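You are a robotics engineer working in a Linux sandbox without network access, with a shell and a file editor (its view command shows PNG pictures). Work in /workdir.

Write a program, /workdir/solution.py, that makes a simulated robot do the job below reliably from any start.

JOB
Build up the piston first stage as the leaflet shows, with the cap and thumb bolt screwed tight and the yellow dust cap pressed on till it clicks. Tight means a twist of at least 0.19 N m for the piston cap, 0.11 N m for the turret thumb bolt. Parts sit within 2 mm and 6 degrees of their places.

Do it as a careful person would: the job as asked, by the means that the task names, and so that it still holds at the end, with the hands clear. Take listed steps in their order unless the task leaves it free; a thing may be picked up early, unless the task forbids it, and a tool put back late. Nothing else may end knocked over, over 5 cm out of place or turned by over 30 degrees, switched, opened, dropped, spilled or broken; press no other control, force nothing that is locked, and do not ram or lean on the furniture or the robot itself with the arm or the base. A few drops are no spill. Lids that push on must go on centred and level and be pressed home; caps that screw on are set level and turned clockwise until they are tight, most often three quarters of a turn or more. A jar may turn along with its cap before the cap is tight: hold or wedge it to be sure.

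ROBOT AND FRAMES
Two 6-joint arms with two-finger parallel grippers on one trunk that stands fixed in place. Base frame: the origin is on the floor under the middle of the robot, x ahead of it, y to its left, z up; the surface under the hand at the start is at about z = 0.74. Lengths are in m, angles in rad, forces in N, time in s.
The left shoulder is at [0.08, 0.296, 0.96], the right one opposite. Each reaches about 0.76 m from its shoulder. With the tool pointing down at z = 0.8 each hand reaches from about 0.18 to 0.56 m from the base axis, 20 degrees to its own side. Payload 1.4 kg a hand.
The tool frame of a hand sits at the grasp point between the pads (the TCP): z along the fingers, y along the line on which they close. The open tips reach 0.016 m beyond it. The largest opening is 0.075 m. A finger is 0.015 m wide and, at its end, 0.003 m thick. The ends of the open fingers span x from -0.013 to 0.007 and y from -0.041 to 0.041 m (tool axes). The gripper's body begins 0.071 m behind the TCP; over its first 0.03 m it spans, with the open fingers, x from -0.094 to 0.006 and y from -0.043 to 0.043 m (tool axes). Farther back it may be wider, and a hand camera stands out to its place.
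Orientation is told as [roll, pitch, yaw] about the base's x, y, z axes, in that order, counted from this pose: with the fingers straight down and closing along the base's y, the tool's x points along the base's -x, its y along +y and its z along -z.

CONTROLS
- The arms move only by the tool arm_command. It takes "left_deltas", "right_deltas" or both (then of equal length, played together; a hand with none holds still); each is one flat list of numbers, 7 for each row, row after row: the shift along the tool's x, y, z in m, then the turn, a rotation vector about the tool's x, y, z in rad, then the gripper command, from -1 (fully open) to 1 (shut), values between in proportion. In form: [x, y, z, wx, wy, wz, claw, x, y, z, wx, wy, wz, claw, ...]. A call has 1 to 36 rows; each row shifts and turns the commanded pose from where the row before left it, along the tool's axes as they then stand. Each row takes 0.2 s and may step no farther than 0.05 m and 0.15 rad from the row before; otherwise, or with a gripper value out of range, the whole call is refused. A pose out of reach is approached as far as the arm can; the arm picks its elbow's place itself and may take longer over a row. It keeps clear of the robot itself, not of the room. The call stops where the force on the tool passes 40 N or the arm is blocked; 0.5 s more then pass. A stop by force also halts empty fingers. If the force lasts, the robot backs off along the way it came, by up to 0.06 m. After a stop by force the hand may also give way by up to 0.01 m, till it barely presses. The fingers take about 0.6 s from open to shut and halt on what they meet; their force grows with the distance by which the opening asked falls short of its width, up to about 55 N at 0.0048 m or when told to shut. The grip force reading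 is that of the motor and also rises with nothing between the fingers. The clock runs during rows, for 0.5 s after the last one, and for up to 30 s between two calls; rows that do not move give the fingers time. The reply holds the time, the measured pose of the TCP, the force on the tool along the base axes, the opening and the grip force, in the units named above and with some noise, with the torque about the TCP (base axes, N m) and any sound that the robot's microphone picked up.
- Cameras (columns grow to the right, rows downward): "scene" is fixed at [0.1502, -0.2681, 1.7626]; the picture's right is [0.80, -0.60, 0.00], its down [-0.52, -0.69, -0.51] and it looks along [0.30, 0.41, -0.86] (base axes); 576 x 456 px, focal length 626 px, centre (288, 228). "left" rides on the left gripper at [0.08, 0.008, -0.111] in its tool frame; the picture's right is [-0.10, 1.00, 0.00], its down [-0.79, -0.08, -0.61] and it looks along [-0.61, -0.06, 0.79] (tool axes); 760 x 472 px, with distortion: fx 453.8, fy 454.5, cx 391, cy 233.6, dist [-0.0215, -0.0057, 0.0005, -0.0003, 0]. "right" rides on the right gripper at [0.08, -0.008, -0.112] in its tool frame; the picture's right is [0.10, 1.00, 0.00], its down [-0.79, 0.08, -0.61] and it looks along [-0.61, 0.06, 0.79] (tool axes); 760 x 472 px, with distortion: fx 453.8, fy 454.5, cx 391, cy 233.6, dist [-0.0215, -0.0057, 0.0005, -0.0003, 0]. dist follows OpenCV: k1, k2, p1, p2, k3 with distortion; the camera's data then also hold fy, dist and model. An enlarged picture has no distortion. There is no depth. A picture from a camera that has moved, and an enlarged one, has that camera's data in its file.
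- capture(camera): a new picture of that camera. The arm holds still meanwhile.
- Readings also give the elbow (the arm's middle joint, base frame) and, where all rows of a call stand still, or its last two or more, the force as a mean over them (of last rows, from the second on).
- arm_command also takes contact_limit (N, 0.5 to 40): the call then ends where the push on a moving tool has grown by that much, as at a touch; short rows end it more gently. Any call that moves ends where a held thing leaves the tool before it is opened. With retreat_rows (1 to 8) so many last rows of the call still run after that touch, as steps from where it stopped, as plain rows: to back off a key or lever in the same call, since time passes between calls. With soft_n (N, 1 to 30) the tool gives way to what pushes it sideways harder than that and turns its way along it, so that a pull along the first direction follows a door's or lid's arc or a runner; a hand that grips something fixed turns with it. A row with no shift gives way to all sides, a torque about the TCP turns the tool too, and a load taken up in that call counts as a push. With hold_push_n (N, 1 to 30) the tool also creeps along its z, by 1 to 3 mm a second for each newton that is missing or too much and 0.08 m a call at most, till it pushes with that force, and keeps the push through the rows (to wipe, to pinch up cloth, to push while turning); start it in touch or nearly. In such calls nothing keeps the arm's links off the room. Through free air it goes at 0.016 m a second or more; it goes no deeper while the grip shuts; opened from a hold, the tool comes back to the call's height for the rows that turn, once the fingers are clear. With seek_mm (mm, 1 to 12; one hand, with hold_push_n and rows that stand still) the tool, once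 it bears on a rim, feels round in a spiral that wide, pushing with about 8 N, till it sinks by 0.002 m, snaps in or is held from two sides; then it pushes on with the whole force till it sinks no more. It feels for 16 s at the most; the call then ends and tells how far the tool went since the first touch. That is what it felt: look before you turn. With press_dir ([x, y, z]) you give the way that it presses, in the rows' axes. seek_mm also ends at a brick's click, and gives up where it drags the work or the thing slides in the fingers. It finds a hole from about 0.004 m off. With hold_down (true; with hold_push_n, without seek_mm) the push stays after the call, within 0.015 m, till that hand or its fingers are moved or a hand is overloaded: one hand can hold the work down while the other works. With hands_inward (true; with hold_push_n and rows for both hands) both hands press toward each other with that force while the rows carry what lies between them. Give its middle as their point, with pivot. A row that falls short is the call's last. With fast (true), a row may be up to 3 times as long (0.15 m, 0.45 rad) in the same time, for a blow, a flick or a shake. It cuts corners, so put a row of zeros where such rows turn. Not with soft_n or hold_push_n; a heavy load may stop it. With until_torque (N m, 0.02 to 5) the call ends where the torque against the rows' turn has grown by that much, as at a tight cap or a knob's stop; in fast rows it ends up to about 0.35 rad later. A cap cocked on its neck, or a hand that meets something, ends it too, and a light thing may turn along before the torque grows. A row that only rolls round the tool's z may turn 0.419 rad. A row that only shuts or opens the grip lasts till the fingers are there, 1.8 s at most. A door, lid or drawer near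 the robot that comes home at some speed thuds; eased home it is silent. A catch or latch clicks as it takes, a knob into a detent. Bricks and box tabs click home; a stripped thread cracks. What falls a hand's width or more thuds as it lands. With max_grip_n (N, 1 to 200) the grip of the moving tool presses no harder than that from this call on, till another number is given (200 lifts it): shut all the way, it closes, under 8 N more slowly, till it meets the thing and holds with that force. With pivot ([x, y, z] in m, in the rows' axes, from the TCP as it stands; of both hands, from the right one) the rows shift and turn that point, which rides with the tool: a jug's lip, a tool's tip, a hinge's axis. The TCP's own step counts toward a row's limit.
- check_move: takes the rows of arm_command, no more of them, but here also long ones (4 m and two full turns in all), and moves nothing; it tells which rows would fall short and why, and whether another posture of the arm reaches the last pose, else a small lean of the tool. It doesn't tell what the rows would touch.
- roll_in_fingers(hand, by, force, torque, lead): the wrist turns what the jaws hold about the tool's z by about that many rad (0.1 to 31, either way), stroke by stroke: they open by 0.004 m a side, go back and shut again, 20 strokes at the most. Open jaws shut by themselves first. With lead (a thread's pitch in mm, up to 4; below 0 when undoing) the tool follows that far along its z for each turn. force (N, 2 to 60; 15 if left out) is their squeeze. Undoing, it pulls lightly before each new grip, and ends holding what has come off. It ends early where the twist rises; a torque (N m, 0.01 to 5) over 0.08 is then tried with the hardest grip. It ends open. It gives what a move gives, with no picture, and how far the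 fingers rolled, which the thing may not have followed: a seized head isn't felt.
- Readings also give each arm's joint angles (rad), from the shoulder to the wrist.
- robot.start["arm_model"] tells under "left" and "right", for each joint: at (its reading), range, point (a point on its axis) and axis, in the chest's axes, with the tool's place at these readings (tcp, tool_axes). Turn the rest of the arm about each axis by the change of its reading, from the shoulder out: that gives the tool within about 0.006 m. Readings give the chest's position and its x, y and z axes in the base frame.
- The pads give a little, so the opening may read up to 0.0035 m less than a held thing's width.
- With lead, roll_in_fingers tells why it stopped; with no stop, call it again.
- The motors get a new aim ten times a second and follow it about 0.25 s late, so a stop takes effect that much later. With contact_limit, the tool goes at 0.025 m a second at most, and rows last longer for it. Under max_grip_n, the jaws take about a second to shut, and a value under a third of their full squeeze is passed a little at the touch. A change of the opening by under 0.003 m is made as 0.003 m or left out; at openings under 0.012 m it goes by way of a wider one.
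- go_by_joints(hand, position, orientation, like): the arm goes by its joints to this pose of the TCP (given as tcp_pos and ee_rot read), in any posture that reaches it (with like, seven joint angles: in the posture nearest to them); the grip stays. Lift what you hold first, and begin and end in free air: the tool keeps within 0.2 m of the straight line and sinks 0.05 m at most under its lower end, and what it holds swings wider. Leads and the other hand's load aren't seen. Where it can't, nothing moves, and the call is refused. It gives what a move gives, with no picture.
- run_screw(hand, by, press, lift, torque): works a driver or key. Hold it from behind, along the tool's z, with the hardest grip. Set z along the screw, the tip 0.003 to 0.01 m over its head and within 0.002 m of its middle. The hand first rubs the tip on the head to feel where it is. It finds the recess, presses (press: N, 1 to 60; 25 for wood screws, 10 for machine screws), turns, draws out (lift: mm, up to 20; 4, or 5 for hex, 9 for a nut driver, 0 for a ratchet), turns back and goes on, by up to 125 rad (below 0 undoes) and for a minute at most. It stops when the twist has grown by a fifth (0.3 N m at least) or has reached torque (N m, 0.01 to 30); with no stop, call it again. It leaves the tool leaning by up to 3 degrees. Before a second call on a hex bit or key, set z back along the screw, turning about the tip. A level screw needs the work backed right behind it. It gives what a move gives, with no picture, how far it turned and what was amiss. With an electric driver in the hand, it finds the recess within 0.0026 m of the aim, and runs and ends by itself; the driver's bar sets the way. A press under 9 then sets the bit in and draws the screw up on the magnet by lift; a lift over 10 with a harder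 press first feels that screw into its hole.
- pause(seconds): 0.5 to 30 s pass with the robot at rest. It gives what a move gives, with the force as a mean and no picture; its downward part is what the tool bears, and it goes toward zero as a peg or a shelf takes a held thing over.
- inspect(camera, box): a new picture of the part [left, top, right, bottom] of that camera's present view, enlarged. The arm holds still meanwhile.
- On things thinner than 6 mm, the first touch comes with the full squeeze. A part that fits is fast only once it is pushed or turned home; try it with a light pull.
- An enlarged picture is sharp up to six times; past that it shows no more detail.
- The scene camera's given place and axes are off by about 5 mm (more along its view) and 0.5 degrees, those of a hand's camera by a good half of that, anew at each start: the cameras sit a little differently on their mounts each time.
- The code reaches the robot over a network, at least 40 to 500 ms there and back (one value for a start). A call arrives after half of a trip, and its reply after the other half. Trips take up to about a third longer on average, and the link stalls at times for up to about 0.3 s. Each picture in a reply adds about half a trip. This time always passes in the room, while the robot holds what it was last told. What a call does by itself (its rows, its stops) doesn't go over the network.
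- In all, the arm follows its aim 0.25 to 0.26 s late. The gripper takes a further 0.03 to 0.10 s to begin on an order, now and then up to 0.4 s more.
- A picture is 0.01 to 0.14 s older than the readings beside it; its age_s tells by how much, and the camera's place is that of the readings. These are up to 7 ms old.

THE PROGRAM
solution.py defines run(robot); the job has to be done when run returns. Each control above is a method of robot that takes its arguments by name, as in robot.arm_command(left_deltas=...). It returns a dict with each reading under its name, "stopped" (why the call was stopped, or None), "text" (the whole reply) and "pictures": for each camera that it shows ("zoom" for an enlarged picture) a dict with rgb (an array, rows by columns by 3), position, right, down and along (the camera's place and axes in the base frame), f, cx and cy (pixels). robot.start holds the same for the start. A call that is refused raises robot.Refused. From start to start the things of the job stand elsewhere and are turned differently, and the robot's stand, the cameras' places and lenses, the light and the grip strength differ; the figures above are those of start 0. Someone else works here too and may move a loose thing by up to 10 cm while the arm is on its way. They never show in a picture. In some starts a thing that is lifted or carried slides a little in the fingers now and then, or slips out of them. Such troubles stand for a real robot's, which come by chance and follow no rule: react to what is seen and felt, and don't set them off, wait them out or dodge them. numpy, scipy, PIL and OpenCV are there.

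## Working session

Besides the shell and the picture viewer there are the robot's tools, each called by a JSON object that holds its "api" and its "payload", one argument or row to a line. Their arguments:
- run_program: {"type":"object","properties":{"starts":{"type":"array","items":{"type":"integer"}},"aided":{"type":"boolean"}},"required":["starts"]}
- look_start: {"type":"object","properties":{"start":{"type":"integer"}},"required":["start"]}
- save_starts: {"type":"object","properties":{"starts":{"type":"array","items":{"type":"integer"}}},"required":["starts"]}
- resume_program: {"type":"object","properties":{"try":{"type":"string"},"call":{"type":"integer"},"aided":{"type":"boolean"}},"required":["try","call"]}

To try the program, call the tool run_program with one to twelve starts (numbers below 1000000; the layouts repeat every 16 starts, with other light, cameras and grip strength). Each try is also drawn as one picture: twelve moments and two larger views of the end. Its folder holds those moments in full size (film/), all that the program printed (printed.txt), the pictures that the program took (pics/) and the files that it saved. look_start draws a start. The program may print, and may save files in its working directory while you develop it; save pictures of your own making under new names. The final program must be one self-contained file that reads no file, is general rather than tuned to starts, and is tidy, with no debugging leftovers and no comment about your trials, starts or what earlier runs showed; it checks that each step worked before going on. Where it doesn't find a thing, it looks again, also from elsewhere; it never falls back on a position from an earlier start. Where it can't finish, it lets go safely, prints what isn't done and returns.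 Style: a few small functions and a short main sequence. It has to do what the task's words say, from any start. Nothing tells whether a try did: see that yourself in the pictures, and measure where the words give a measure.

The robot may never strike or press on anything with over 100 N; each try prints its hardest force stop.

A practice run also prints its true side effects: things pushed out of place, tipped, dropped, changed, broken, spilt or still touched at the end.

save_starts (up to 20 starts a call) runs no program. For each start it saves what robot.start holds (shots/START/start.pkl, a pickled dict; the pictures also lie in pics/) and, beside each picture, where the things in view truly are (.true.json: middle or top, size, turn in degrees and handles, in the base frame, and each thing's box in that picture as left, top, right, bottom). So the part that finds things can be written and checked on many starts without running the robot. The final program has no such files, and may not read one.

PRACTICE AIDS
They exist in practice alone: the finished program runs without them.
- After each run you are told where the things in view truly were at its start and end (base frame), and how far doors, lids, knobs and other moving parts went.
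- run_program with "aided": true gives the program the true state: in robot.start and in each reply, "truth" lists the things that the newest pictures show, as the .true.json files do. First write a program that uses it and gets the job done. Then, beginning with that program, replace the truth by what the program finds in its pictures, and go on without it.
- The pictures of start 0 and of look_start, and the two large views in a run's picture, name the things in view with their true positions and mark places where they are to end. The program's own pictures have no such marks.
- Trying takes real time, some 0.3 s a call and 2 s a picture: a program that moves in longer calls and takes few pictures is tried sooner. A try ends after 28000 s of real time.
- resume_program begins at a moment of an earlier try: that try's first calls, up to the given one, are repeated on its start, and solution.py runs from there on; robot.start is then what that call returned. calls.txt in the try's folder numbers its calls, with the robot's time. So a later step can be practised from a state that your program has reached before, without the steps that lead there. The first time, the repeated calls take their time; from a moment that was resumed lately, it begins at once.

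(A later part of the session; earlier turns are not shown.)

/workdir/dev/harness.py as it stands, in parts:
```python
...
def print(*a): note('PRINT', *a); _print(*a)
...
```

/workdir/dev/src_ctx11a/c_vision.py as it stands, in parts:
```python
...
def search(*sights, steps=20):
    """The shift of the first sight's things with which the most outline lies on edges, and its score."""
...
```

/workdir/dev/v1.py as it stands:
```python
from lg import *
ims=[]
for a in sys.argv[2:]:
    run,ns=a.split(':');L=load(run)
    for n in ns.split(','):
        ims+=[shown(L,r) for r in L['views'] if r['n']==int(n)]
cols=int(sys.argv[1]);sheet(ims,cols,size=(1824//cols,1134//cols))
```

View /workdir/m.png

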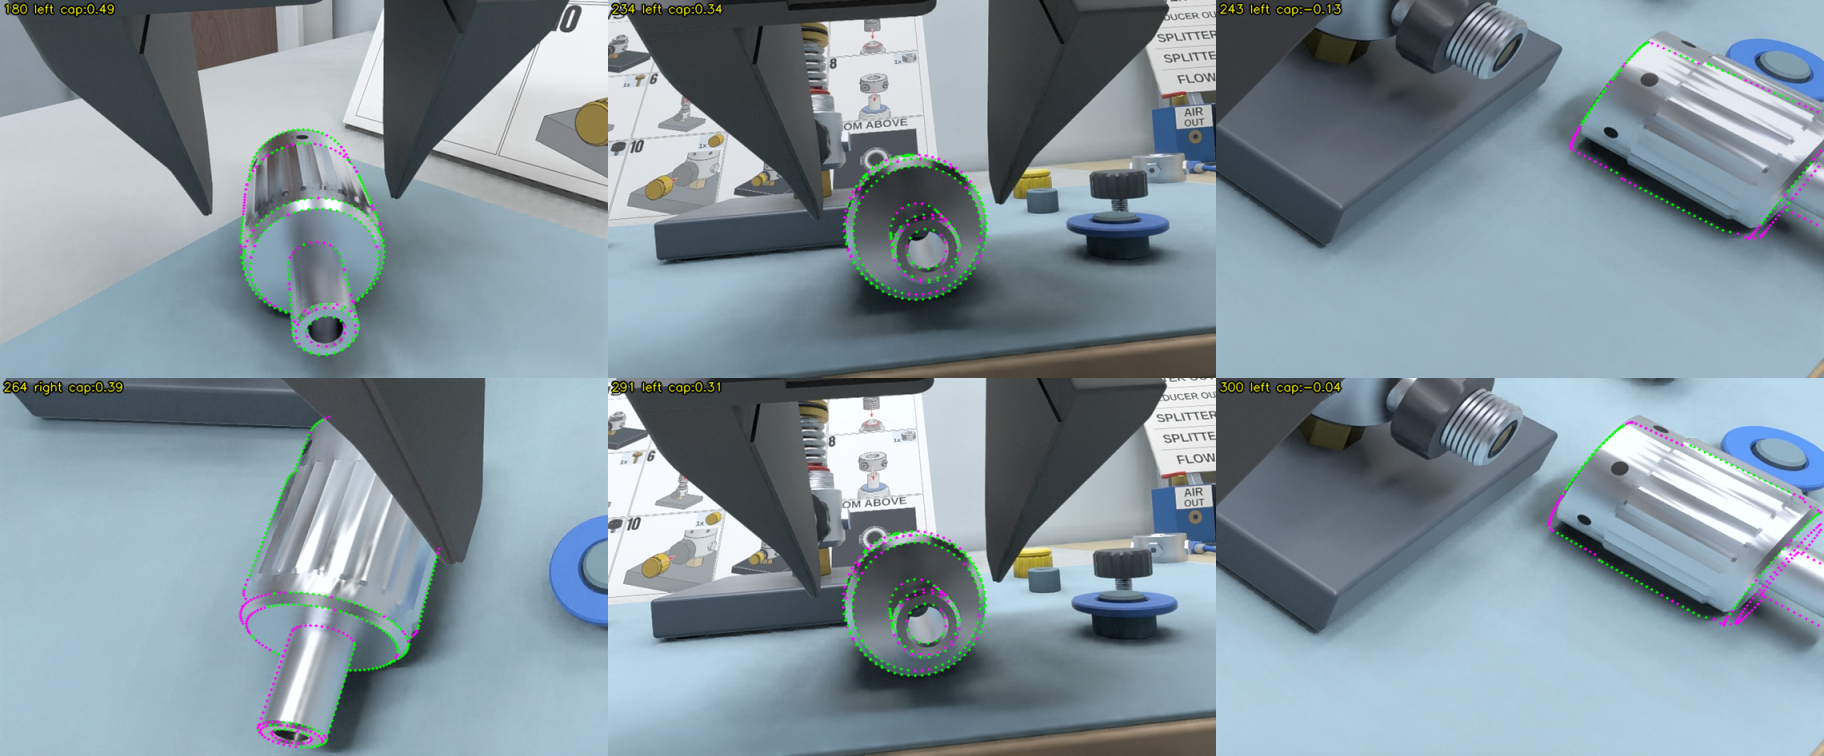

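```bash
cd /workdir; awk -F'[][ ]' '($2>300 && $2<405)' runs/024_start115/log.txt | grep -v "station\|  settle" | cut -c1-140 | head -50; echo ...; awk -F'[][ ]' '($2>635 && $2<690) || ($2>860 && $2<925)' runs/024_start115/log.txt | grep -v "station\|  settle" | awk '!/recognise/ || $5>0.15 || /645/' | cut -c1-140 | head -60
```

```text
[301 467s]   creep [ -0.    -0.   -12.21] went [ -0.71   0.46 -11.96]
[303 467s] watch xyz [ -0.52   0.13 112.92] tilt [-0.09 -0.21] load [18.94 -0.07 32.65] -27 sc [0.61] err 
[305 472s]   creep [ -0.    -0.   -37.92] went [  0.89  -1.4  -28.68]
[307 472s] watch xyz [ 1.   -0.99 84.77] tilt [-0.88  0.25] load [19.   -0.07 32.65] -27 sc [0.66] err 
[310 476s] watch xyz [  5.01  -2.96 127.13] tilt [-1.52  0.51] load [19.25 -0.01 32.38] -27 sc [0.42] err 
[316 484s] watch xyz [  0.72   0.85 120.47] tilt [ 0.28 -0.27] load [19.09 -0.02 32.48] -27 sc [0.52] err 
[323 494s] watch xyz [ -0.81  -0.75 123.3 ] tilt [0.05 0.18] load [19.11 -0.02 32.45] -27 sc [0.51] err 
[328 500s] watch xyz [  0.5    0.55 124.03] tilt [-0.16  0.05] load [19.09 -0.01 32.49] -27 sc [0.52] err 
[330 503s]   creep [ -0.    -0.   -11.03] went [  0.12  -0.79 -11.52]
[332 503s] watch xyz [ -0.41   0.31 113.16] tilt [-0.4   0.03] load [19.28  0.02 32.33] -27 sc [0.62] err 
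[334 508s]   creep [ -0.    -0.   -38.16] went [  0.76  -0.2  -29.64]
[336 508s] watch xyz [ 0.69 -1.02 83.54] tilt [-1.3   0.59] load [19.02 -0.04 32.66] -27 sc [0.66] err 
[339 511s] watch xyz [  2.9   -2.09 127.69] tilt [-1.71  0.97] load [19.08 -0.03 32.54] -27 sc [0.7] err 
[343 516s] watch xyz [ -0.31   1.49 122.38] tilt [-0.06  0.1 ] load [19.07 -0.02 32.56] -27 sc [0.64] err 
[349 524s] watch xyz [ -0.21   0.17 123.35] tilt [-0.23  0.17] load [18.99 -0.02 32.59] -27 sc [0.65] err 
[351 527s]   creep [ -0.    -0.   -10.35] went [  0.48   0.07 -10.57]
[353 527s] watch xyz [  0.09  -0.7  112.62] tilt [-0.49  0.22] load [18.96 -0.04 32.63] -27 sc [0.62] err 
[355 532s]   creep [ -0.    -0.   -37.62] went [ -0.4   -0.71 -27.94]
[357 532s] watch xyz [ 0.79 -1.21 85.71] tilt [-1.05  0.5 ] load [18.99 -0.04 32.65] -27 sc [0.65] err 
[360 536s] watch xyz [  3.63  -2.97 126.76] tilt [-1.59  0.76] load [19.11 -0.01 32.55] -27 sc [0.7] err 
[364 540s] watch xyz [ -0.6    0.89 120.92] tilt [0.04 0.08] load [19.11 -0.   32.45] -27 sc [0.64] err 
[366 543s]   creep [-0.   -0.   -7.92] went [-0.08 -0.84 -8.38]
[368 543s] watch xyz [ -0.49  -0.29 113.06] tilt [-0.02  0.18] load [18.96 -0.03 32.6 ] -27 sc [0.62] err 
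[370 548s]   creep [ -0.    -0.   -38.06] went [  0.38  -0.4  -29.76]
[372 548s] watch xyz [ 0.71 -1.19 83.59] tilt [-0.78  0.64] load [19.01 -0.03 32.65] -27 sc [0.65] err 
[375 552s] watch xyz [  2.97  -3.04 125.76] tilt [-1.18  0.8 ] load [19.14 -0.01 32.55] -27 sc [0.67] err 
[382 561s] watch xyz [ -1.5    0.86 121.54] tilt [ 0.23 -0.22] load [19.01 -0.03 32.54] -27 sc [0.62] err 
[387 568s] watch xyz [ -1.12   1.08 120.28] tilt [ 0.22 -0.3 ] load [19.28  0.01 32.46] -27 sc [0.64] err 
[392 574s] watch xyz [ -0.2    1.68 124.02] tilt [-0.43  0.18] load [19.48  0.08 32.25] -27 sc [0.55] err 
[394 577s]   creep [ -0.    -0.   -11.02] went [  0.26  -0.91 -12.94]
[396 577s] watch xyz [  0.06   0.98 111.03] tilt [-0.54  0.27] load [19.46  0.06 32.23] -27 sc [0.61] err 
[398 582s]   creep [ -0.    -0.   -36.03] went [  0.57  -0.8  -28.37]
[400 582s] watch xyz [ 1.65 -0.47 83.23] tilt [-1.49  0.99] load [19.03  0.01 32.63] -27 sc [0.68] err 
[403 586s] watch xyz [  5.41  -3.46 127.65] tilt [-1.95  1.47] load [19.13 -0.   32.51] -27 sc [0.57] err 
[403 586s] PRINT trying again: the cap does not go in
...
[637 962s] watch xyz [  0.35  -0.15 129.57] tilt [-0.24  0.05] load [ 8.05 -0.   19.84] -20 sc [0.6] err 
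[640 965s] seen_at_place turret left 128.16 sc 0.55 true [  0.   0. -11.]
[640 965s] CHECKPOINT turret
[640 965s] plan bolt left lean -38 w 25 cost 0.37 None
[645 974s]   recognise bolt -0.23 [-22. 171.  13.] [ 0. -0.  1.] err 
[645 974s] PRINT trying again: the bolt is not where it was
[648 977s]   recognise bolt 0.43 [ 52. 206.  18.] [ 0.  0. -1.] err 
[648 977s] survey missing []
[648 977s] plan bolt left lean 128 w 25 cost 3.03 (array([-55.  , 252.5 ,  12.55]), array([-0., -1.,  0.]))
[651 984s]   recognise bolt 0.28 [ 56. 201.  11.] [-0.  0. -1.] err 
[653 987s]   recognise bolt 0.21 [ 56. 201.  10.] [-0.  0. -1.] err 
[655 990s]   creep [  0.01   0.01 -17.13] went [  2.39  -0.91 -14.79]
[657 993s] pick gap 24.60 of 25.10
[663 1005s]   creep [ -0.    -0.   -13.96] went [  1.82   0.06 -12.06]
[665 1008s] set_down bolt
[665 1008s] plan bolt left lean -75 w 25 cost 0.67 None
[669 1018s]   recognise bolt 0.51 [-56. 240.  16.] [-0.01 -1.    0.  ] err 
[671 1020s]   recognise bolt 0.30 [-56. 239.  13.] [-0.   -1.   -0.01] err 
[674 1025s]   creep [  0.15   0.   -10.72] went [-0.29  0.03 -9.91]
[676 1028s] pick gap 24.90 of 25.10
[680 1039s] watch xyz [ -1.35   0.44 167.33] tilt [-1.1   0.34] load [22.38 -0.01 15.75] 68 sc [0.62 0.62] err 
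[686 1047s] watch xyz [  1.02  -0.32 155.95] tilt [-0.46  0.15] load [22.6  -0.   15.38] 68 sc [0.57] err 
[689 1050s] watch xyz [  0.01   0.19 153.55] tilt [-0.04 -0.06] load [22.62  0.01 15.32] 68 sc [0.64] err 
[866 1370s] watch xyz [ 1.6   2.3  57.21] tilt [-0.5  -0.03] load [-8.09  0.14 20.16] -23 sc [0.6] err 
[873 1380s] watch xyz [-0.58  0.11 58.31] tilt [0.05 0.02] load [-8.04  0.15 20.08] -23 sc [0.59] err 
[876 1384s]   creep [11.61 -0.   -0.  ] went [ 8.07 -0.25 -1.63]
[878 1384s] watch xyz [-1.89  0.69 49.53] tilt [-0.13 -0.62] load [-8.15  0.18 20.25] -24 sc [0.52] err 
[880 1387s]   creep [ 8.53 -0.   -0.  ] went [ 6.57 -1.54 -3.96]
[882 1387s] watch xyz [-8.03  0.47 38.33] tilt [ 1.22 -1.63] load [-9.45  0.16 24.44] -24 sc [0.24 0.27 0.19 0.3  0.18 0.3 ] err 
[885 1392s] seen_at_place dust left inf sc 0.20 true [10.  0. -0.]
[886 1392s] seen_at_place dust right inf sc 0.17 true [10.  0. -0.]
[890 1403s] seen_at_place dust left inf sc 0.13 true [10.  0. -0.]
[892 1407s] seen_at_place dust left inf sc 0.15 true [10.  0. -0.]
[895 1410s]   recognise dust 0.52 [-78.  -8.   6.] [-0.  0. -1.] err 
[895 1410s] survey missing []
[895 1410s] plan dust left lean -165 w 28 cost 10.44 (array([-121.56,  -43.44,   20.17]), array([ 0.66, -0.66, -0.37]))
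[898 1420s]   recognise dust 0.45 [-74.  -5.  10.] [ 0.  0. -1.] err 
[900 1423s]   recognise dust 0.37 [-74.  -5.  10.] [ 0.  0. -1.] err 
[901 1425s]   creep [ -0.03   0.04 -13.71] went [ -2.55   0.2  -13.42]
[903 1429s] pick gap 27.90 of 28.40
[908 1441s]   creep [ -0.    -0.   -10.85] went [ 0.37 -0.56 -7.88]
[910 1444s] set_down dust
[910 1444s] plan dust right lean 82 w 28 cost 1.88 None
[915 1458s]   recognise dust 0.58 [-127.  -48.   15.] [ 0.73 -0.68  0.01] err 
[915 1458s] PRINT trying again: the dust lies at another angle
[915 1458s] plan dust right lean 82 w 28 cost 1.12 None
[918 1463s]   recognise dust 0.52 [-125.  -48.   14.] [ 0.73 -0.69  0.01] err 
[922 1470s]   recognise dust 0.53 [-123.  -49.   14.] [ 0.72 -0.69  0.02] err 
```

```bash
cd /workdir; python3 dev/v1.py 3 024_start115:877,878,881,882,885,886,651,653,671
```

```text
(no output)
```

View /workdir/m.png

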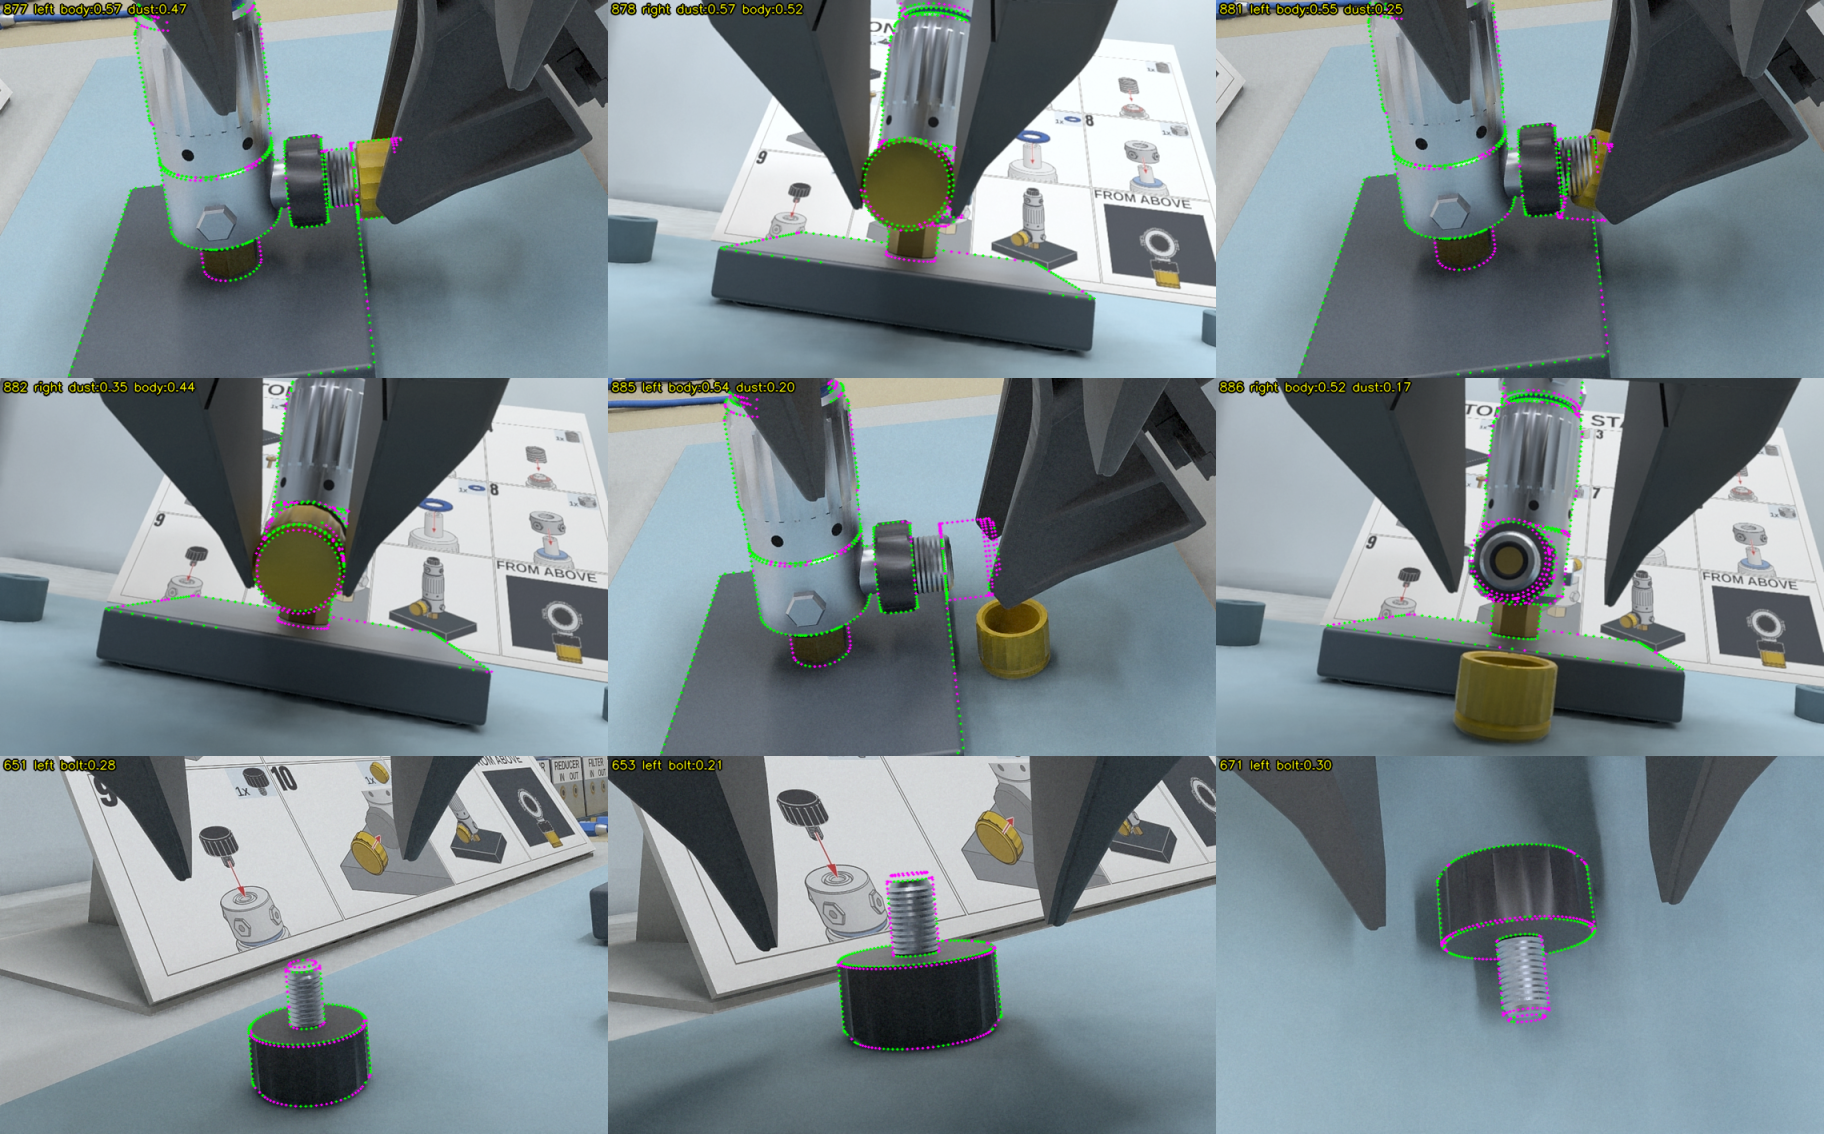

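```bash
cd /workdir; cat > dev/t77.py <<'E'
import re,glob,sys,numpy as np
from collections import defaultdict
np.set_printoptions(precision=1,suppress=True,linewidth=200)
ENTRY=dict(seat=86,shim=86,spring=86,piston=86,cap=119,washer=150.3,turret=150.3,bolt=150.3,dust=52.7)
FREE=dict(seat=80,shim=82,spring=81.5,piston=75,cap=76,washer=132,turret=129.5,bolt=144,dust=42)
s1=defaultdict(list);fin=defaultdict(list)
for d in sorted(sum((glob.glob(f'/workdir/runs/{r}_*') for r in sys.argv[1:]),[])):
    part=None;seq=[];creep=False
    for l in open(d+'/log.txt'):
        m=re.search(r'\] plan (\w+)',l)
        if m: part=m.group(1);seq=[]
        m=re.search(r'watch xyz \[(.*?)\] tilt \[(.*?)\]',l)
        if m:
            x=np.array(m.group(1).split(),float);t=np.array(m.group(2).split(),float)
            seq=seq+[(x,t)] if creep else []
            if len(seq)==2: s1[part].append((seq[0][0][2]-(ENTRY[part]-6),np.hypot(*seq[0][0][:2]),x[2]-FREE[part]))
        if 'creep' in l: creep=True
        elif 'watch' in l or 'settle' in l: creep=False
        if 'seen_at_place' in l and seq: fin[part].append((np.hypot(*seq[-1][0][:2]),seq[-1][0][2]-FREE[part],np.hypot(*seq[-1][1])));seq=[]
for p,v in s1.items():
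    v=np.array(v);print(p,len(v),'stage1 short>1.5 (short, side, final-free):',v[v[:,0]>1.5].round(1).tolist(),'final>3:',(v[:,2]>3).sum())
for p,v in fin.items():
    v=np.array(v);print(p,len(v),'side',np.sort(v[:,0])[-4:],'level',np.percentile(v[:,1],[0,50,100]),'tilt',np.sort(v[:,2])[-3:])
E
python3 dev/t77.py 022 023 024; python3 dev/t73.py 024 | head -9
```

```text
seat 36 stage1 short>1.5 (short, side, final-free): [[2.3, 1.4, 2.2], [1.7, 0.9, 1.0], [2.8, 0.1, 1.7]] final>3: 0
piston 31 stage1 short>1.5 (short, side, final-free): [] final>3: 0
cap 36 stage1 short>1.5 (short, side, final-free): [[3.0, 1.2, -3.9]] final>3: 5
washer 28 stage1 short>1.5 (short, side, final-free): [[2.8, 0.5, 14.1], [3.0, 0.9, 14.0]] final>3: 2
turret 25 stage1 short>1.5 (short, side, final-free): [] final>3: 0
bolt 25 stage1 short>1.5 (short, side, final-free): [[4.0, 0.5, 0.2], [4.0, 0.8, 0.1], [3.9, 0.1, 0.1], [3.4, 0.4, 0.2]] final>3: 0
dust 25 stage1 short>1.5 (short, side, final-free): [[2.8, 2.0, -3.7]] final>3: 0
seat 36 side [2.8 2.9 3.1 4.4] level [-3.2 -0.7  2.2] tilt [0.6 1.3 6.6]
shim 31 side [0.7 0.8 0.8 0.8] level [-2.5  0.5  2.3] tilt [ 1.1  1.3 13.9]
spring 31 side [1.1 1.1 1.8 3.8] level [-5.8 -0.8  1.2] tilt [0.9 1.3 6.3]
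piston 31 side [1.  1.1 1.1 1.3] level [-2.8 -0.8 -0.2] tilt [0.6 0.7 1. ]
cap 31 side [0.9 1.  1.1 1.1] level [-3.9 -0.6  1.4] tilt [0.8 1.1 1.9]
washer 26 side [0.6 0.7 0.7 0.8] level [-5.  -0.9  0.5] tilt [1.1 3.6 6.9]
turret 25 side [0.6 0.6 0.7 0.8] level [-1.6 -1.   1.1] tilt [0.7 0.7 0.7]
bolt 25 side [0.4 0.5 0.5 0.6] level [-0.   0.1  0.2] tilt [0.6 0.7 0.8]
dust 25 side [0.6 0.6 0.7 8. ] level [-3.7 -1.1  0.6] tilt [1.2 1.3 2. ]
seat 12 [(2, '114'), (2, '118')]
shim 12 [(2, '113'), (2, '115'), (2, '116'), (2, '117'), (2, '122')]
spring 12 [(2, '118')]
piston 12 [(3, '117')]
cap 14 [(2, '112'), (6, '115'), (2, '117'), (2, '120'), (2, '121')]
washer 12 [(3, '112'), (2, '121')]
turret 12 [(2, '121')]
bolt 12 [(2, '112'), (2, '121'), (2, '126')]
dust 13 [(2, '112')]
```

```bash
cd /workdir; python3 dev/t73.py 024 | tail -13; for s in 113 115 116 117 122; do awk '/plan shim/{f=1} /seen_at_place shim/{f=0} f' runs/024_start$s/log.txt | grep -B1 -A1 "creep" | grep -v "^--" | sed -n '/watch/,$p' | head -3 | cut -c1-130; done
```

```text
dust 13 [(2, '112')]
0 0.42 20 start [-0.   0.1] [0.4 0.4] drift [ 0.  -0.5] [0.5 0.9]
0.42 0.48 30 start [0.1 0.1] [0.4 0.4] drift [-0.  -0.2] [0.5 0.4]
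0.48 0.54 46 start [-0.1  0.1] [0.4 0.4] drift [ 0.1 -0.2] [0.7 0.3]
0.54 0.7 15 start [-0.2  0.1] [0.5 0.5] drift [ 0.1 -0.3] [0.6 0.3]
seat drift [ 0.2 -0.4] [1.  0.4] fails [[0.5, 0.5, 0.2, -0.2, -0.1, -30.0]]
shim drift [ 0.6 -0.3] [0.4 0.2] fails [[0.5, 0.3, -0.5, 0.8, -0.5, 7.0], [0.5, 0.5, 0.2, 1.7, -0.1, -30.0], [0.5, 0.2, -0.5, 1.7, -0.1, -15.0], [0.4, 0.4, 0.6, 1.6, -0.1, -0.0], [0.4, 0.7, 0.0, 0.6, -0.3, -0.0]]
spring drift [-0.2 -0.5] [0.3 1.1] fails [[0.5, 0.6, 0.3, 1.2, -0.6, -82.0]]
piston drift [ 0.  -0.2] [0.4 0.3] fails []
cap drift [ 0.2 -0.5] [0.6 0.3] fails [[0.5, 0.4, -0.2, 1.4, -0.5, -60.0], [0.6, 2.5, -5.9, -0.2, 7.3, -38.0], [0.4, 0.0, 0.5, 1.2, -0.7, -60.0], [0.5, -0.2, 0.4, 1.4, -0.8, -60.0]]
washer drift [-0.1 -0.1] [0.5 0.3] fails []
turret drift [-0.1 -0.2] [0.3 0.5] fails [[0.6, 0.3, 0.7, 0.9, -0.4, -45.0]]
bolt drift [-0. -0.] [0.4 0.4] fails [[0.5, 0.4, 0.1, 0.8, -0.3, -30.0]]
[132 250s] watch xyz [-0.19 -0.52 91.02] tilt [-0.1  -0.14] load [ 1.1  -0.13 14.28] -4 sc [0.62] err 
[134 254s]   creep [ -0.    -0.   -10.02] went [-0.01 -0.37 -4.1 ]
[136 254s] watch xyz [-0.05 -1.46 87.32] tilt [0.1  0.88] load [ 1.16 -0.1  14.15] -4 sc [0.58] err 
[165 278s] watch xyz [ 0.5  -0.06 92.56] tilt [-0.13  0.21] load [ 2.11  0.12 11.83] -22 sc [0.52] err 
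[167 281s]   creep [ -0.    -0.   -11.56] went [ 1.05 -0.77 -6.83]
[169 281s] watch xyz [ 1.9  -0.97 86.07] tilt [-0.03  0.28] load [ 2.11  0.1  11.81] -22 sc [0.55] err 
[125 240s] watch xyz [-0.21 -0.52 91.08] tilt [-0.12 -0.06] load [ 2.51 -0.06 13.59] -8 sc [0.5] err 
[128 245s]   creep [ -0.    -0.   -10.08] went [ 0.46 -1.74 -6.47]
[130 245s] watch xyz [ 0.96 -1.71 85.5 ] tilt [ 1.18 -1.42] load [ 2.4  -0.11 13.7 ] -9 sc [0.51] err 
[116 207s] watch xyz [ 0.65  0.33 90.58] tilt [-0.14  0.  ] load [-0.22 -0.01 12.74] -0 sc [0.55] err 
[119 212s]   creep [-0.   -0.   -9.58] went [ 1.19 -1.   -5.12]
[121 212s] watch xyz [ 1.96 -0.53 86.2 ] tilt [-0.38  0.42] load [-0.14 -0.06 12.66] -1 sc [0.58] err 
[124 245s] watch xyz [ 0.59  0.46 90.67] tilt [0.01 0.36] load [ 2.33 -0.02  9.57] 0 sc [0.5] err 
[127 250s]   creep [-0.   -0.   -9.67] went [ 0.61  0.21 -5.81]
[129 250s] watch xyz [ 1.25  0.59 85.41] tilt [ 0.55 -0.37] load [ 2.26 -0.02  9.74] 1 sc [0.51] err 
```

```bash
cd /workdir && ls dev/src && wc -l dev/src/* && cat dev/build.sh && cat dev/src/h_work.py
```

```text
a_geom.py
b_shapes.py
c_vision.py
d_arm.py
e_cell.py
f_plan.py
g_find.py
h_work.py
i_fasten.py
j_main.py
  222 dev/src/a_geom.py
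   39 dev/src/b_shapes.py
  200 dev/src/c_vision.py
  226 dev/src/d_arm.py
  161 dev/src/e_cell.py
  168 dev/src/f_plan.py
  150 dev/src/g_find.py
  229 dev/src/h_work.py
  114 dev/src/i_fasten.py
   85 dev/src/j_main.py
 1594 total
#!/bin/bash
# build.sh [experiment.py]: sources + harness (+ experiment); build.sh final: sources only
cd /workdir
if [ "$1" = final ]; then cat dev/src/[a-y]_*.py > solution.py; else cat dev/src/[a-y]_*.py dev/harness.py $1 > solution.py; fi
python3 -m py_compile solution.py && wc -l solution.py; rm -rf __pycache__
# ---------------------------------------------------------------- taking and placing

def onto(pose, target):
    """The least motion that lays a pose's origin and axis on the target's."""
    return shift((target - pose)[:3, 3]) @ turn(swing(pose[:3, 2], target[:3, 2]), pose[:3, 3])


def recheck(cell, arm, part, reach):
    """Looks whether a loose part lies about as it is thought to, and corrects its pose."""
    thing = cell.loose[part]
    middle, axis = apply(thing.pose, part.middle), thing.pose[:3, 2]
    view = cell.look(arm, middle, max(1.3 * part.solid.size + 2.5 * reach, 0.06))
    poses = [thing.pose] + (guesses(cell, part, view, middle) if reach > 0.01 else [])
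    others = cell.things(but=thing)
    score, pose = recognise(view, part, poses, others, reach, min(in_view(view, thing, others), 0.8))
    if score < LIKELY:
        cell.mistakes.append((part, cell.loose.pop(part).pose[:3, 3]))
        raise Trouble(f'the {part.name} is not where it was')
    if part.two_ended and pose[:3, 2] @ axis < 0:
        pose = pose @ part.flip
    move([thing], onto(thing.pose, pose))
    if pose[:3, 2] @ axis < np.cos(15 * DEG):
        raise Trouble(f'the {part.name} lies at another angle')


def pick(cell, part, transfer):
    arm, thing = transfer.arm, cell.loose[part]
    thing.pose = transfer.source
    hold = best_hold(cell, arm, part, part.grasps[transfer.grasp], thing.pose)
    closing = (thing.pose @ hold)[:3, 1]
    up = unit(Z - closing * closing[2])
    park(cell, cell.other(arm))
    arm.grip(part.gap)
    travel(cell, arm, shift(0.04 * up) @ thing.pose @ hold)
    recheck(cell, arm, part, 0.016)
    arm.settle(shift(0.014 * up) @ thing.pose @ hold, -up, 0.002)
    recheck(cell, arm, part, 0.005)
    if norm(np.cross((thing.pose @ hold - arm.pose())[:3, 3], up)) > 0.0015:
        arm.settle(shift(0.014 * up) @ thing.pose @ hold, -up, 0.001)
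    arm.creep((thing.pose @ hold - arm.pose())[:3, 3] @ up * up, 0.002)
    arm.grip(0, part.squeeze)
    if not -0.004 < arm.gap - part.widths[transfer.grasp] < 0.003:
        let_go(arm, part, up)
        raise Trouble(f'the fingers missed the {part.name}')
    arm.part, arm.load = part, Thing(part.solid, inv(hold))
    del cell.loose[part]
    arm.slide(shift(0.04 * Z) @ arm.pose())
    check_held(arm, part)


def check_held(arm, part):
    if arm.gap < part.widths.min() - 0.005:
        raise Trouble(f'the {part.name} has slipped out')


def let_go(arm, part, way):
    """Opens the fingers and draws them back clear of the part."""
    arm.grip(part.gap)
    arm.part = arm.load = None
    with suppress(NoWay):
        arm.slide(shift(0.03 * way) @ arm.pose())


def set_down(cell, arm, part, target):
    goal = target @ best_hold(cell, arm, part, inv(arm.load.pose), target)
    travel(cell, arm, shift(0.03 * Z) @ goal)
    with suppress(Trouble):
        arm.settle(shift(0.01 * Z) @ goal, -Z, 0.003)
        arm.creep((goal[2, 3] - arm.pose()[2, 3] - 0.002) * Z)
    cell.loose[part] = Thing(part.solid, shift((goal - arm.pose())[2, 3] * Z) @ arm.pose() @ arm.load.pose)
    let_go(arm, part, Z)


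def put_away(cell, arm):
    """Frees a hand after a mishap: what it still holds goes back on the board, nearby if that can be done."""
    part, pose = arm.part, arm.pose() @ arm.load.pose
    if arm.gap < 0.005:
        let_go(arm, part, Z)
        if norm(pose[:2, 3]) < 0.08:
            check_place(cell, cell.other(arm), part)
        return
    with suppress(NoWay):
        if norm((inv(part.axis) @ pose)[:2, 3]) < 0.03:
            arm.slide(shift(max(part.clear + 0.015 - part.level(pose), 0) * part.out) @ arm.pose())
    with suppress(NoWay):
        park(cell, cell.other(arm))
    targets = [resting(part, *stop) for stop in rests(cell, part)]
    costs = [holds(cell, arm, part, inv(arm.load.pose), target)[1].min() + 2 * norm((target - pose)[:2, 3])
             for target in targets]
    for k in np.argsort(costs)[:8]:
        with suppress(NoWay):
            return set_down(cell, arm, part, targets[k])
    raise NoWay(f'the {part.name} cannot be put down')


def side_view(cell, arm, point, hiding):
    """A view of the stack round a point, with its camera's pose corrected by the stack."""
    for attempt in range(3):
        if attempt > 1:
            look_from(cell, arm, point, 0.3, -np.copysign(0.8, arm.q[5]), 0.3)
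        view = cell.look(arm, point, 0.14)
        if register(view, cell.stack, hiding, 0.006 * (1 + attempt), 0.012) > 0.3:
            return view
    raise Trouble(f'the {arm.name} camera does not see the body')


def fit_held(own, side, held, stack, tool, width):
    """Fits a held thing and both cameras to both views. Gives a score, the thing's pose in the hand's old place,
    and the motion of the hand."""
    of_load, of_hand, of_side = (np.kron(axis[:, None], rows) for axis, rows in zip((X, Y, Z), (
        freedom([0.001, 0.0003, 0.001], [0.005, 0.02, 0.005], tool), freedom(0.002, 0.005), freedom(0.001, 0.003))))
    motions, scores = fit(width, Sight(own, [held], stack, of_load), Sight(own, stack, [held], -of_hand),
                          Sight(side, [held], stack, of_load + of_hand - of_side), Sight(side, stack, [held], -of_side))
    return (scores[0] + scores[2]) / 2, motions[0] @ held.pose, inv(motions[1])


def watch(cell, arm, part, first=False):
    """The true pose of the part in this arm's hand, where it may have slid or swung, from both hands' views.

    Once the seat is in the bore too little of it may show, and then the arm's readings tell its pose.
    """
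    check_held(arm, part)
    held = Thing(part.solid, arm.pose() @ arm.load.pose)
    point = apply(held.pose, -0.015 * Z)
    side, own = side_view(cell, cell.other(arm), point, [held]), cell.look(arm, point, 0.14)
    side.hands, hand = own.hands, own.hands[cell.arms.index(arm)]
    if first:
        motion, _ = search(Sight(own, cell.stack, [held], freedom([0.005, 0.005, 0], 0, own.pose)))
        move([hand, own, held], inv(motion))
        move([hand, own, held], inv(fit(8, Sight(own, cell.stack, [held], freedom(0.002, 0.005)))[0][0]))
    best = fit_held(own, side, held, cell.stack, hand.pose, 4)
    for angle in (0, 0.12, -0.12, 0.25, -0.25):
        if best[0] > 0.42 and (angle or not first):
            break
        trial = Thing(part.solid, hand.pose @ turn(angle * Y, 0.012 * Z) @ arm.load.pose)
        slides = freedom([0.007, 0.0015, 0.007], 0, hand.pose)
        move([trial], search(*(Sight(view, [trial], cell.stack, slides) for view in (own, side)), steps=7)[0])
        other = fit_held(own, side, trial, cell.stack, hand.pose, 6)
        best = other if other[0] > best[0] + 0.02 + 0.2 * abs(angle) else best
    score, pose, motion = best
    if part is SEAT and score < 0.35 and part.level(held.pose) < part.entry - 0.002:
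        return held.pose
    if score < 0.25:
        raise Trouble(f'the {part.name} is not seen in the fingers')
    arm.load.pose = inv(hand.pose) @ pose
    arm.learn(motion @ own.pose, pose[:3, 3])
    return motion @ pose


def line_up(cell, arm, part, pose, bias):
    """Brings the held part onto the axis of its place, but for a bias, just before its fit. Gives its pose there."""
    goal = part.at(part.entry + 0.0042) @ shift(bias)
    for slack in (1, 1, 1.2, 1.5, 2):
        arm.settle(onto(pose, goal) @ arm.pose(), -part.out, 0.0006)
        pose = watch(cell, arm, part)
        off = inv(goal) @ pose
        if norm(off[:2, 3]) < 0.0008 * slack and abs(off[2, 3]) < 0.0025 and norm(off[:2, 2]) < 0.025 * slack:
            break
    return pose


def push_in(cell, arm, part, pose):
    """Moves the held part into its fit, first a little way. Gives its pose where it ends."""
    for level in sorted({max(part.entry - 0.006, part.free - 0.001), part.free - 0.001}, reverse=True):
        arm.creep((level - part.level(pose)) * part.out)
        pose = watch(cell, arm, part)
        if part.level(pose) > level + 0.004:
            break
    return pose


def insert(cell, arm, part):
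    """Brings the held part into its place, as far as the level at which it is let go."""
    hold = best_hold(cell, arm, part, inv(arm.load.pose), part.at(part.free), part.away)
    travel(cell, arm, part.at(part.clear + 0.014) @ hold)
    look_from(cell, cell.other(arm), part.at(part.clear)[:3, 3], 0.3, 0, 0.3)
    pose = watch(cell, arm, part, first=True)
    if part.clear > part.entry:
        arm.settle(onto(pose, part.at(part.clear + 0.004)) @ arm.pose(), -part.out, 0.0015)
        pose = watch(cell, arm, part)
    bias = np.zeros(3)
    for _ in range(5):
        pose = push_in(cell, arm, part, line_up(cell, arm, part, pose, bias))
        if part.level(pose) < min(part.free + 0.003, part.entry - 0.0015):
            return let_go(arm, part, part.out)
        bias = 0.6 * bias - np.clip((inv(part.axis) @ pose)[:3, 3], -0.0015, 0.0015) * [0.4, 0.4, 0]
        arm.slide(shift((part.entry + 0.008 - part.level(pose)) * part.out) @ arm.pose(), 0.004)
        pose = watch(cell, arm, part)
    raise Trouble(f'the {part.name} does not go in')


def seen_at_place(cell, arm, part):
    """The level at which this arm's camera sees the part on the axis of its place; infinite if it does not."""
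    view = side_view(cell, arm, part.at(part.free)[:3, 3], [Thing(part.solid, part.at(part.home))])
    thing, reach = Thing(part.solid, part.at((part.home + part.entry) / 2)), (part.entry - part.home) / 2 + 0.002
    move([thing], search(Sight(view, [thing], cell.stack, freedom([0, 0, reach], 0, part.axis)))[0])
    (motion,), (score,) = fit(4, Sight(view, [thing], cell.stack, freedom([0.0003, 0.0003, 0.002], 0.01, part.axis)))
    level = part.level(motion @ thing.pose)
    least = 0.4 if level > part.rest else 0.3 if part.hue is None else 0.22
    coloured = part.has_colour(view.rgb[view.silhouette(thing.rims()) > 0])
    return level if score > (least if coloured else 0.5) else np.inf


def bore_is_filled(cell, arm):
    """The empty bore looks dark. The white seat lies too deep in it to be seen, but its wall mirrors the seat."""
    park(cell, cell.other(arm))
    look_from(cell, arm, 0.08 * Z, 0.28, 0, 0.45)
    view = side_view(cell, arm, 0.08 * Z, [])
    return view.surface(*view.regions(MOUTH))[0] > 0.36


def check_place(cell, arm, part):
    """Adds the part to the stack if it is seen down in its place. Seen stuck higher up, it is noted as loose."""
    cell.loose[part], level = Thing(part.solid, part.at(part.free)), np.inf
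    for eye, heading in ((arm, 0), (cell.other(arm), 0), (arm, 0.7), (arm, -0.7))[:2 if part is SEAT else 4]:
        with suppress(Trouble):
            if heading:
                park(cell, cell.other(eye))
                look_from(cell, eye, part.at(part.free)[:3, 3], 0.27, heading, 0.6)
            level = min(level, seen_at_place(cell, eye, part))
        if level < part.rest:
            break
    del cell.loose[part]
    if part.rest < level < np.inf:
        cell.loose[part] = Thing(part.solid, part.at(level))
    elif bore_is_filled(cell, cell.other(arm)) if part is SEAT else level < part.rest:
        cell.stack.append(Thing(part.solid, part.at(level if part.thread or part is DUST else part.home)))
```

```bash
cd /workdir && cat dev/src/e_cell.py && cat dev/ed.py
```

```text
# ---------------------------------------------------------------- the work place

class Cell:
    """The robot, and what is known about the things round it."""

    def __init__(self, robot):
        self.scene, self.arms = Camera(robot, 'scene'), [Arm(robot, 'left', 1), Arm(robot, 'right', -1)]
        column = Turned((0, -200), (68, -200), (68, 120), (0, 120))
        self.trunk = [Thing(Block((-400, -450, 0), (170, 450, 874)), frame())]
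        self.trunk += [Thing(column, arm.foot) for arm in self.arms]
        self.stack, self.loose, self.mistakes, self.elusive = list(BODY), {}, [], set()

    def set_origin(self, point):
        """Puts the site frame's origin at this point of the frame used so far."""
        back = shift(-np.array(point))
        move(self.trunk, back)
        self.scene.mount = back @ self.scene.mount
        for arm in self.arms:
            arm.base = back @ arm.base

    def other(self, arm):
        return self.arms[arm is self.arms[0]]

    def is_placed(self, part):
        return any(thing.solid is part.solid for thing in self.stack)

    def knows(self, part):
        return part in self.loose or self.is_placed(part)

    def look(self, eye, point, span):
        picture = eye.picture(np.array(point), span)
        return View(picture, eye.camera(), [arm.hand() for arm in self.arms])

    def things(self, but=None):
        return [thing for thing in (*self.stack, *FIXTURES, *self.loose.values()) if thing is not but]

    def room(self, poses, probes, but=None):
        """For each obstacle and each pose of a hand, how far apart they are. Loose parts get a wider berth."""
        points, radii = apply_each(poses, probes[:, :3]), probes[:, 3]
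        gaps = [points[..., 2] + 0.011] + [thing.distance(points) for thing in (BOARD, LEAFLET, *self.trunk)]
        for thing in self.things(but):
            near = norm(points - thing.pose[:3, 3], axis=-1) < thing.solid.size + radii + 0.04
            gaps.append(np.ones(near.shape))
            gaps[-1][near] = thing.distance(points[near]) - 0.003 * (thing in self.loose.values())
        return (np.array(gaps) - radii).min(2)

    def elbow_room(self, arm, poses, probes):
        """For each pose of a hand, how far it is from the nearest obstacle, or its arm from the other one."""
        other = self.other(arm)
        apart = norm(arm.skeleton(poses)[:, :, None] - other.skeleton(other.pose()[None]), axis=-1)
        between_hands = (other.hand().distance(apply_each(poses, probes[:, :3])) - probes[:, 3]).min(1)
        return np.min([*self.room(poses, probes), (apart - GIRTHS - GIRTHS[:, None]).min((1, 2)),
                       between_hands - 0.03], axis=0)


def strain(arm, poses):
    """A cost that grows toward the joints' limits."""
    spare = margin(arm.joints(poses))
    return np.where(spare > 0, np.exp(-np.abs(spare) / 0.1), np.inf)


def raised(arm, q, height):
    """Joint angles with the hand at that height at least: straight above if it gets there, else by the shoulder."""
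    lift = max(height - arm.pose(q)[2, 3], 0)
    above = arm.joints(shift(lift * Z) @ arm.pose(q))
    if margin(above) > 0:
        return above
    return np.clip(q + lift / norm(forward(q)[:2, 3]) * np.array([0, -1, 0, 1, 0, 0]), *LIMITS)


def travel(cell, arm, goal):
    """Takes the hand to a pose by its joints, as low as the obstacles allow."""
    start, end, routes, probes = arm.q, arm.joints(goal), [], Gripper(arm.gap).probes(arm.load)
    if margin(end) < -0.03:
        raise NoWay(f'the {arm.name} arm cannot reach there')
    for height in (-1, 0.06, 0.1, 0.14, 0.18, 0.22, 0.27, 0.33):
        corners = [start, raised(arm, start, height), raised(arm, end, height), end]
        path = np.vstack([np.linspace(a, b, 2 + int(rows_between(forward(a), forward(b), 0.03, 0.11)))[1:]
                          for a, b in zip(corners, corners[1:]) if np.abs(a - b).max() > 0.001] or [end])
        fine = np.vstack([path, (path[1:] + path[:-1]) / 2])
        room = cell.elbow_room(arm, np.array([arm.pose(q) for q in fine]), probes)
        routes.append((np.exp(-room / 0.006).sum() + 0.01 * len(path), room.min(), path))
    _, room, path = min(routes, key=lambda route: route[0])
    if room < min(*cell.elbow_room(arm, np.array([arm.pose(), goal]), probes), 0.002) - 0.002:
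        raise NoWay(f'no free way for the {arm.name} arm')
    arm.follow([*path[:-1], (path[-1] * 3 + path[max(len(path) - 2, 0)]) / 4, path[-1]])


def parking(arm):
    return np.array([0.45 * arm.side, -0.15, 1.75, 1.35, 0, 0])


def park(cell, arm):
    """Takes an arm out of the way. Where it is hemmed in, the other one gives way, or it first goes straight up."""
    if np.abs(arm.q - parking(arm)).max() < 0.1:
        return
    for mover in (arm, cell.other(arm), arm):
        with suppress(NoWay):
            travel(cell, mover, mover.pose(parking(mover)))
            if mover is arm:
                break
    else:
        arm.follow(np.linspace(arm.q, raised(arm, arm.q, arm.pose()[2, 3] + 0.04), 5))
        travel(cell, arm, arm.pose(parking(arm)))
    arm.jump(parking(arm))


def look_from(cell, arm, point, distance, heading, pitch):
    """Takes a camera to where it looks at a point, with the hand about so turned from the arm's line and so pitched."""
    bearing = np.arctan2(*(point - (arm.base @ arm.foot)[:3, 3])[1::-1])
    yaw, tilt, scale = np.mgrid[-1.6:1.61:0.2, -0.36:1.11:0.16, 0.85:1.2:0.15].reshape(3, -1)
    poses = np.tile(frame(), (len(yaw), 1, 1))
    poses[:, :3, :3] = Rotation.from_euler('yz', np.c_[-tilt, bearing + yaw]).as_matrix() @ DOWN
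    ray = np.outer(scale * distance, rot(-0.45 * Y) @ Z) + arm.mount[:3, 3]
    poses[:, :3, 3] = point - np.einsum('nij,nj->ni', poses[:, :3, :3], ray)
    costs = strain(arm, poses) + (yaw - heading) ** 2 + 2 * (tilt - pitch) ** 2 + 4 * (scale - 1) ** 2
    best = np.flatnonzero(np.isfinite(costs))
    costs = costs[best] + np.exp((0.03 - cell.elbow_room(arm, poses[best], Gripper(OPEN).probes())) / 0.01)
    for pose in poses[best[np.argsort(costs)[:30:3]]]:
        with suppress(NoWay):
            return travel(cell, arm, pose)
    raise NoWay(f'the {arm.name} camera cannot get to a view')


def calibrate(cell, arm):
    """Finds where the camera sits on the hand, and how the arm's readings differ from its true poses."""
    middle, seen = 0.05 * Z, 0
    for heading, pitch in ((0, 0.5), (-0.8, 0.2), (-0.4, 0.9), (0.5, 0.1), (0.9, 0.7), (0, 0.2), (0.4, 0.6)):
        look_from(cell, arm, middle, 0.27 if seen else 0.33, heading * arm.side, pitch)
        if not seen:
            view = cell.look(arm, arm.pose()[:3, 3], 0.07)
            fingers, view.hands = [arm.hand()], []
            motion, _ = search(Sight(view, fingers, [], freedom([0.012, 0.012, 0.02], 0, view.pose)), steps=7)
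            view.pose = inv(motion) @ view.pose
            (motion,), (score,) = fit(10, Sight(view, fingers, [], freedom(0.004, 0.005)))
            if score < 0.55:
                continue
            arm.mount = inv(motion @ arm.pose()) @ view.pose
        view = cell.look(arm, middle, 0.16 if seen else 0.22)
        if register(view, BODY, [], *((0.02, 0.04) if seen else (0.055, 0.08))) > 0.3:
            arm.learn(view.pose, 0.08 * Z)
            seen += 1
            arm.balance(view, 1 / seen)
        if seen == 5:
            break
    if seen < 3:
        raise Trouble(f'the {arm.name} camera did not find the body')
    park(cell, arm)


def set_up(cell):
    """Finds the body and calibrates both arms on it."""
    cell.set_origin((0.455, 0, 0.751))
    view = View(cell.scene.lens, cell.scene.mount, [arm.hand() for arm in cell.arms])
    cell.set_origin(search(Sight(view, [*BODY, BOARD], [], freedom([0.16, 0.16, 0])))[0][:3, 3])
    for arm in cell.arms:
        arm.jump(parking(arm))
    for arm in cell.arms:
        calibrate(cell, arm)


def sub(f,a,b):
    f=f if '/' in f else '/workdir/dev/src/'+f
    s=open(f).read();assert s.count(a)==1,(f,a,s.count(a));open(f,'w').write(s.replace(a,b))
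def between(f,a,b,new):
    f=f if '/' in f else '/workdir/dev/src/'+f
    s=open(f).read();i=s.index(a);j=s.index(b,i) if b else len(s);open(f,'w').write(s[:i]+new+s[j:])
```

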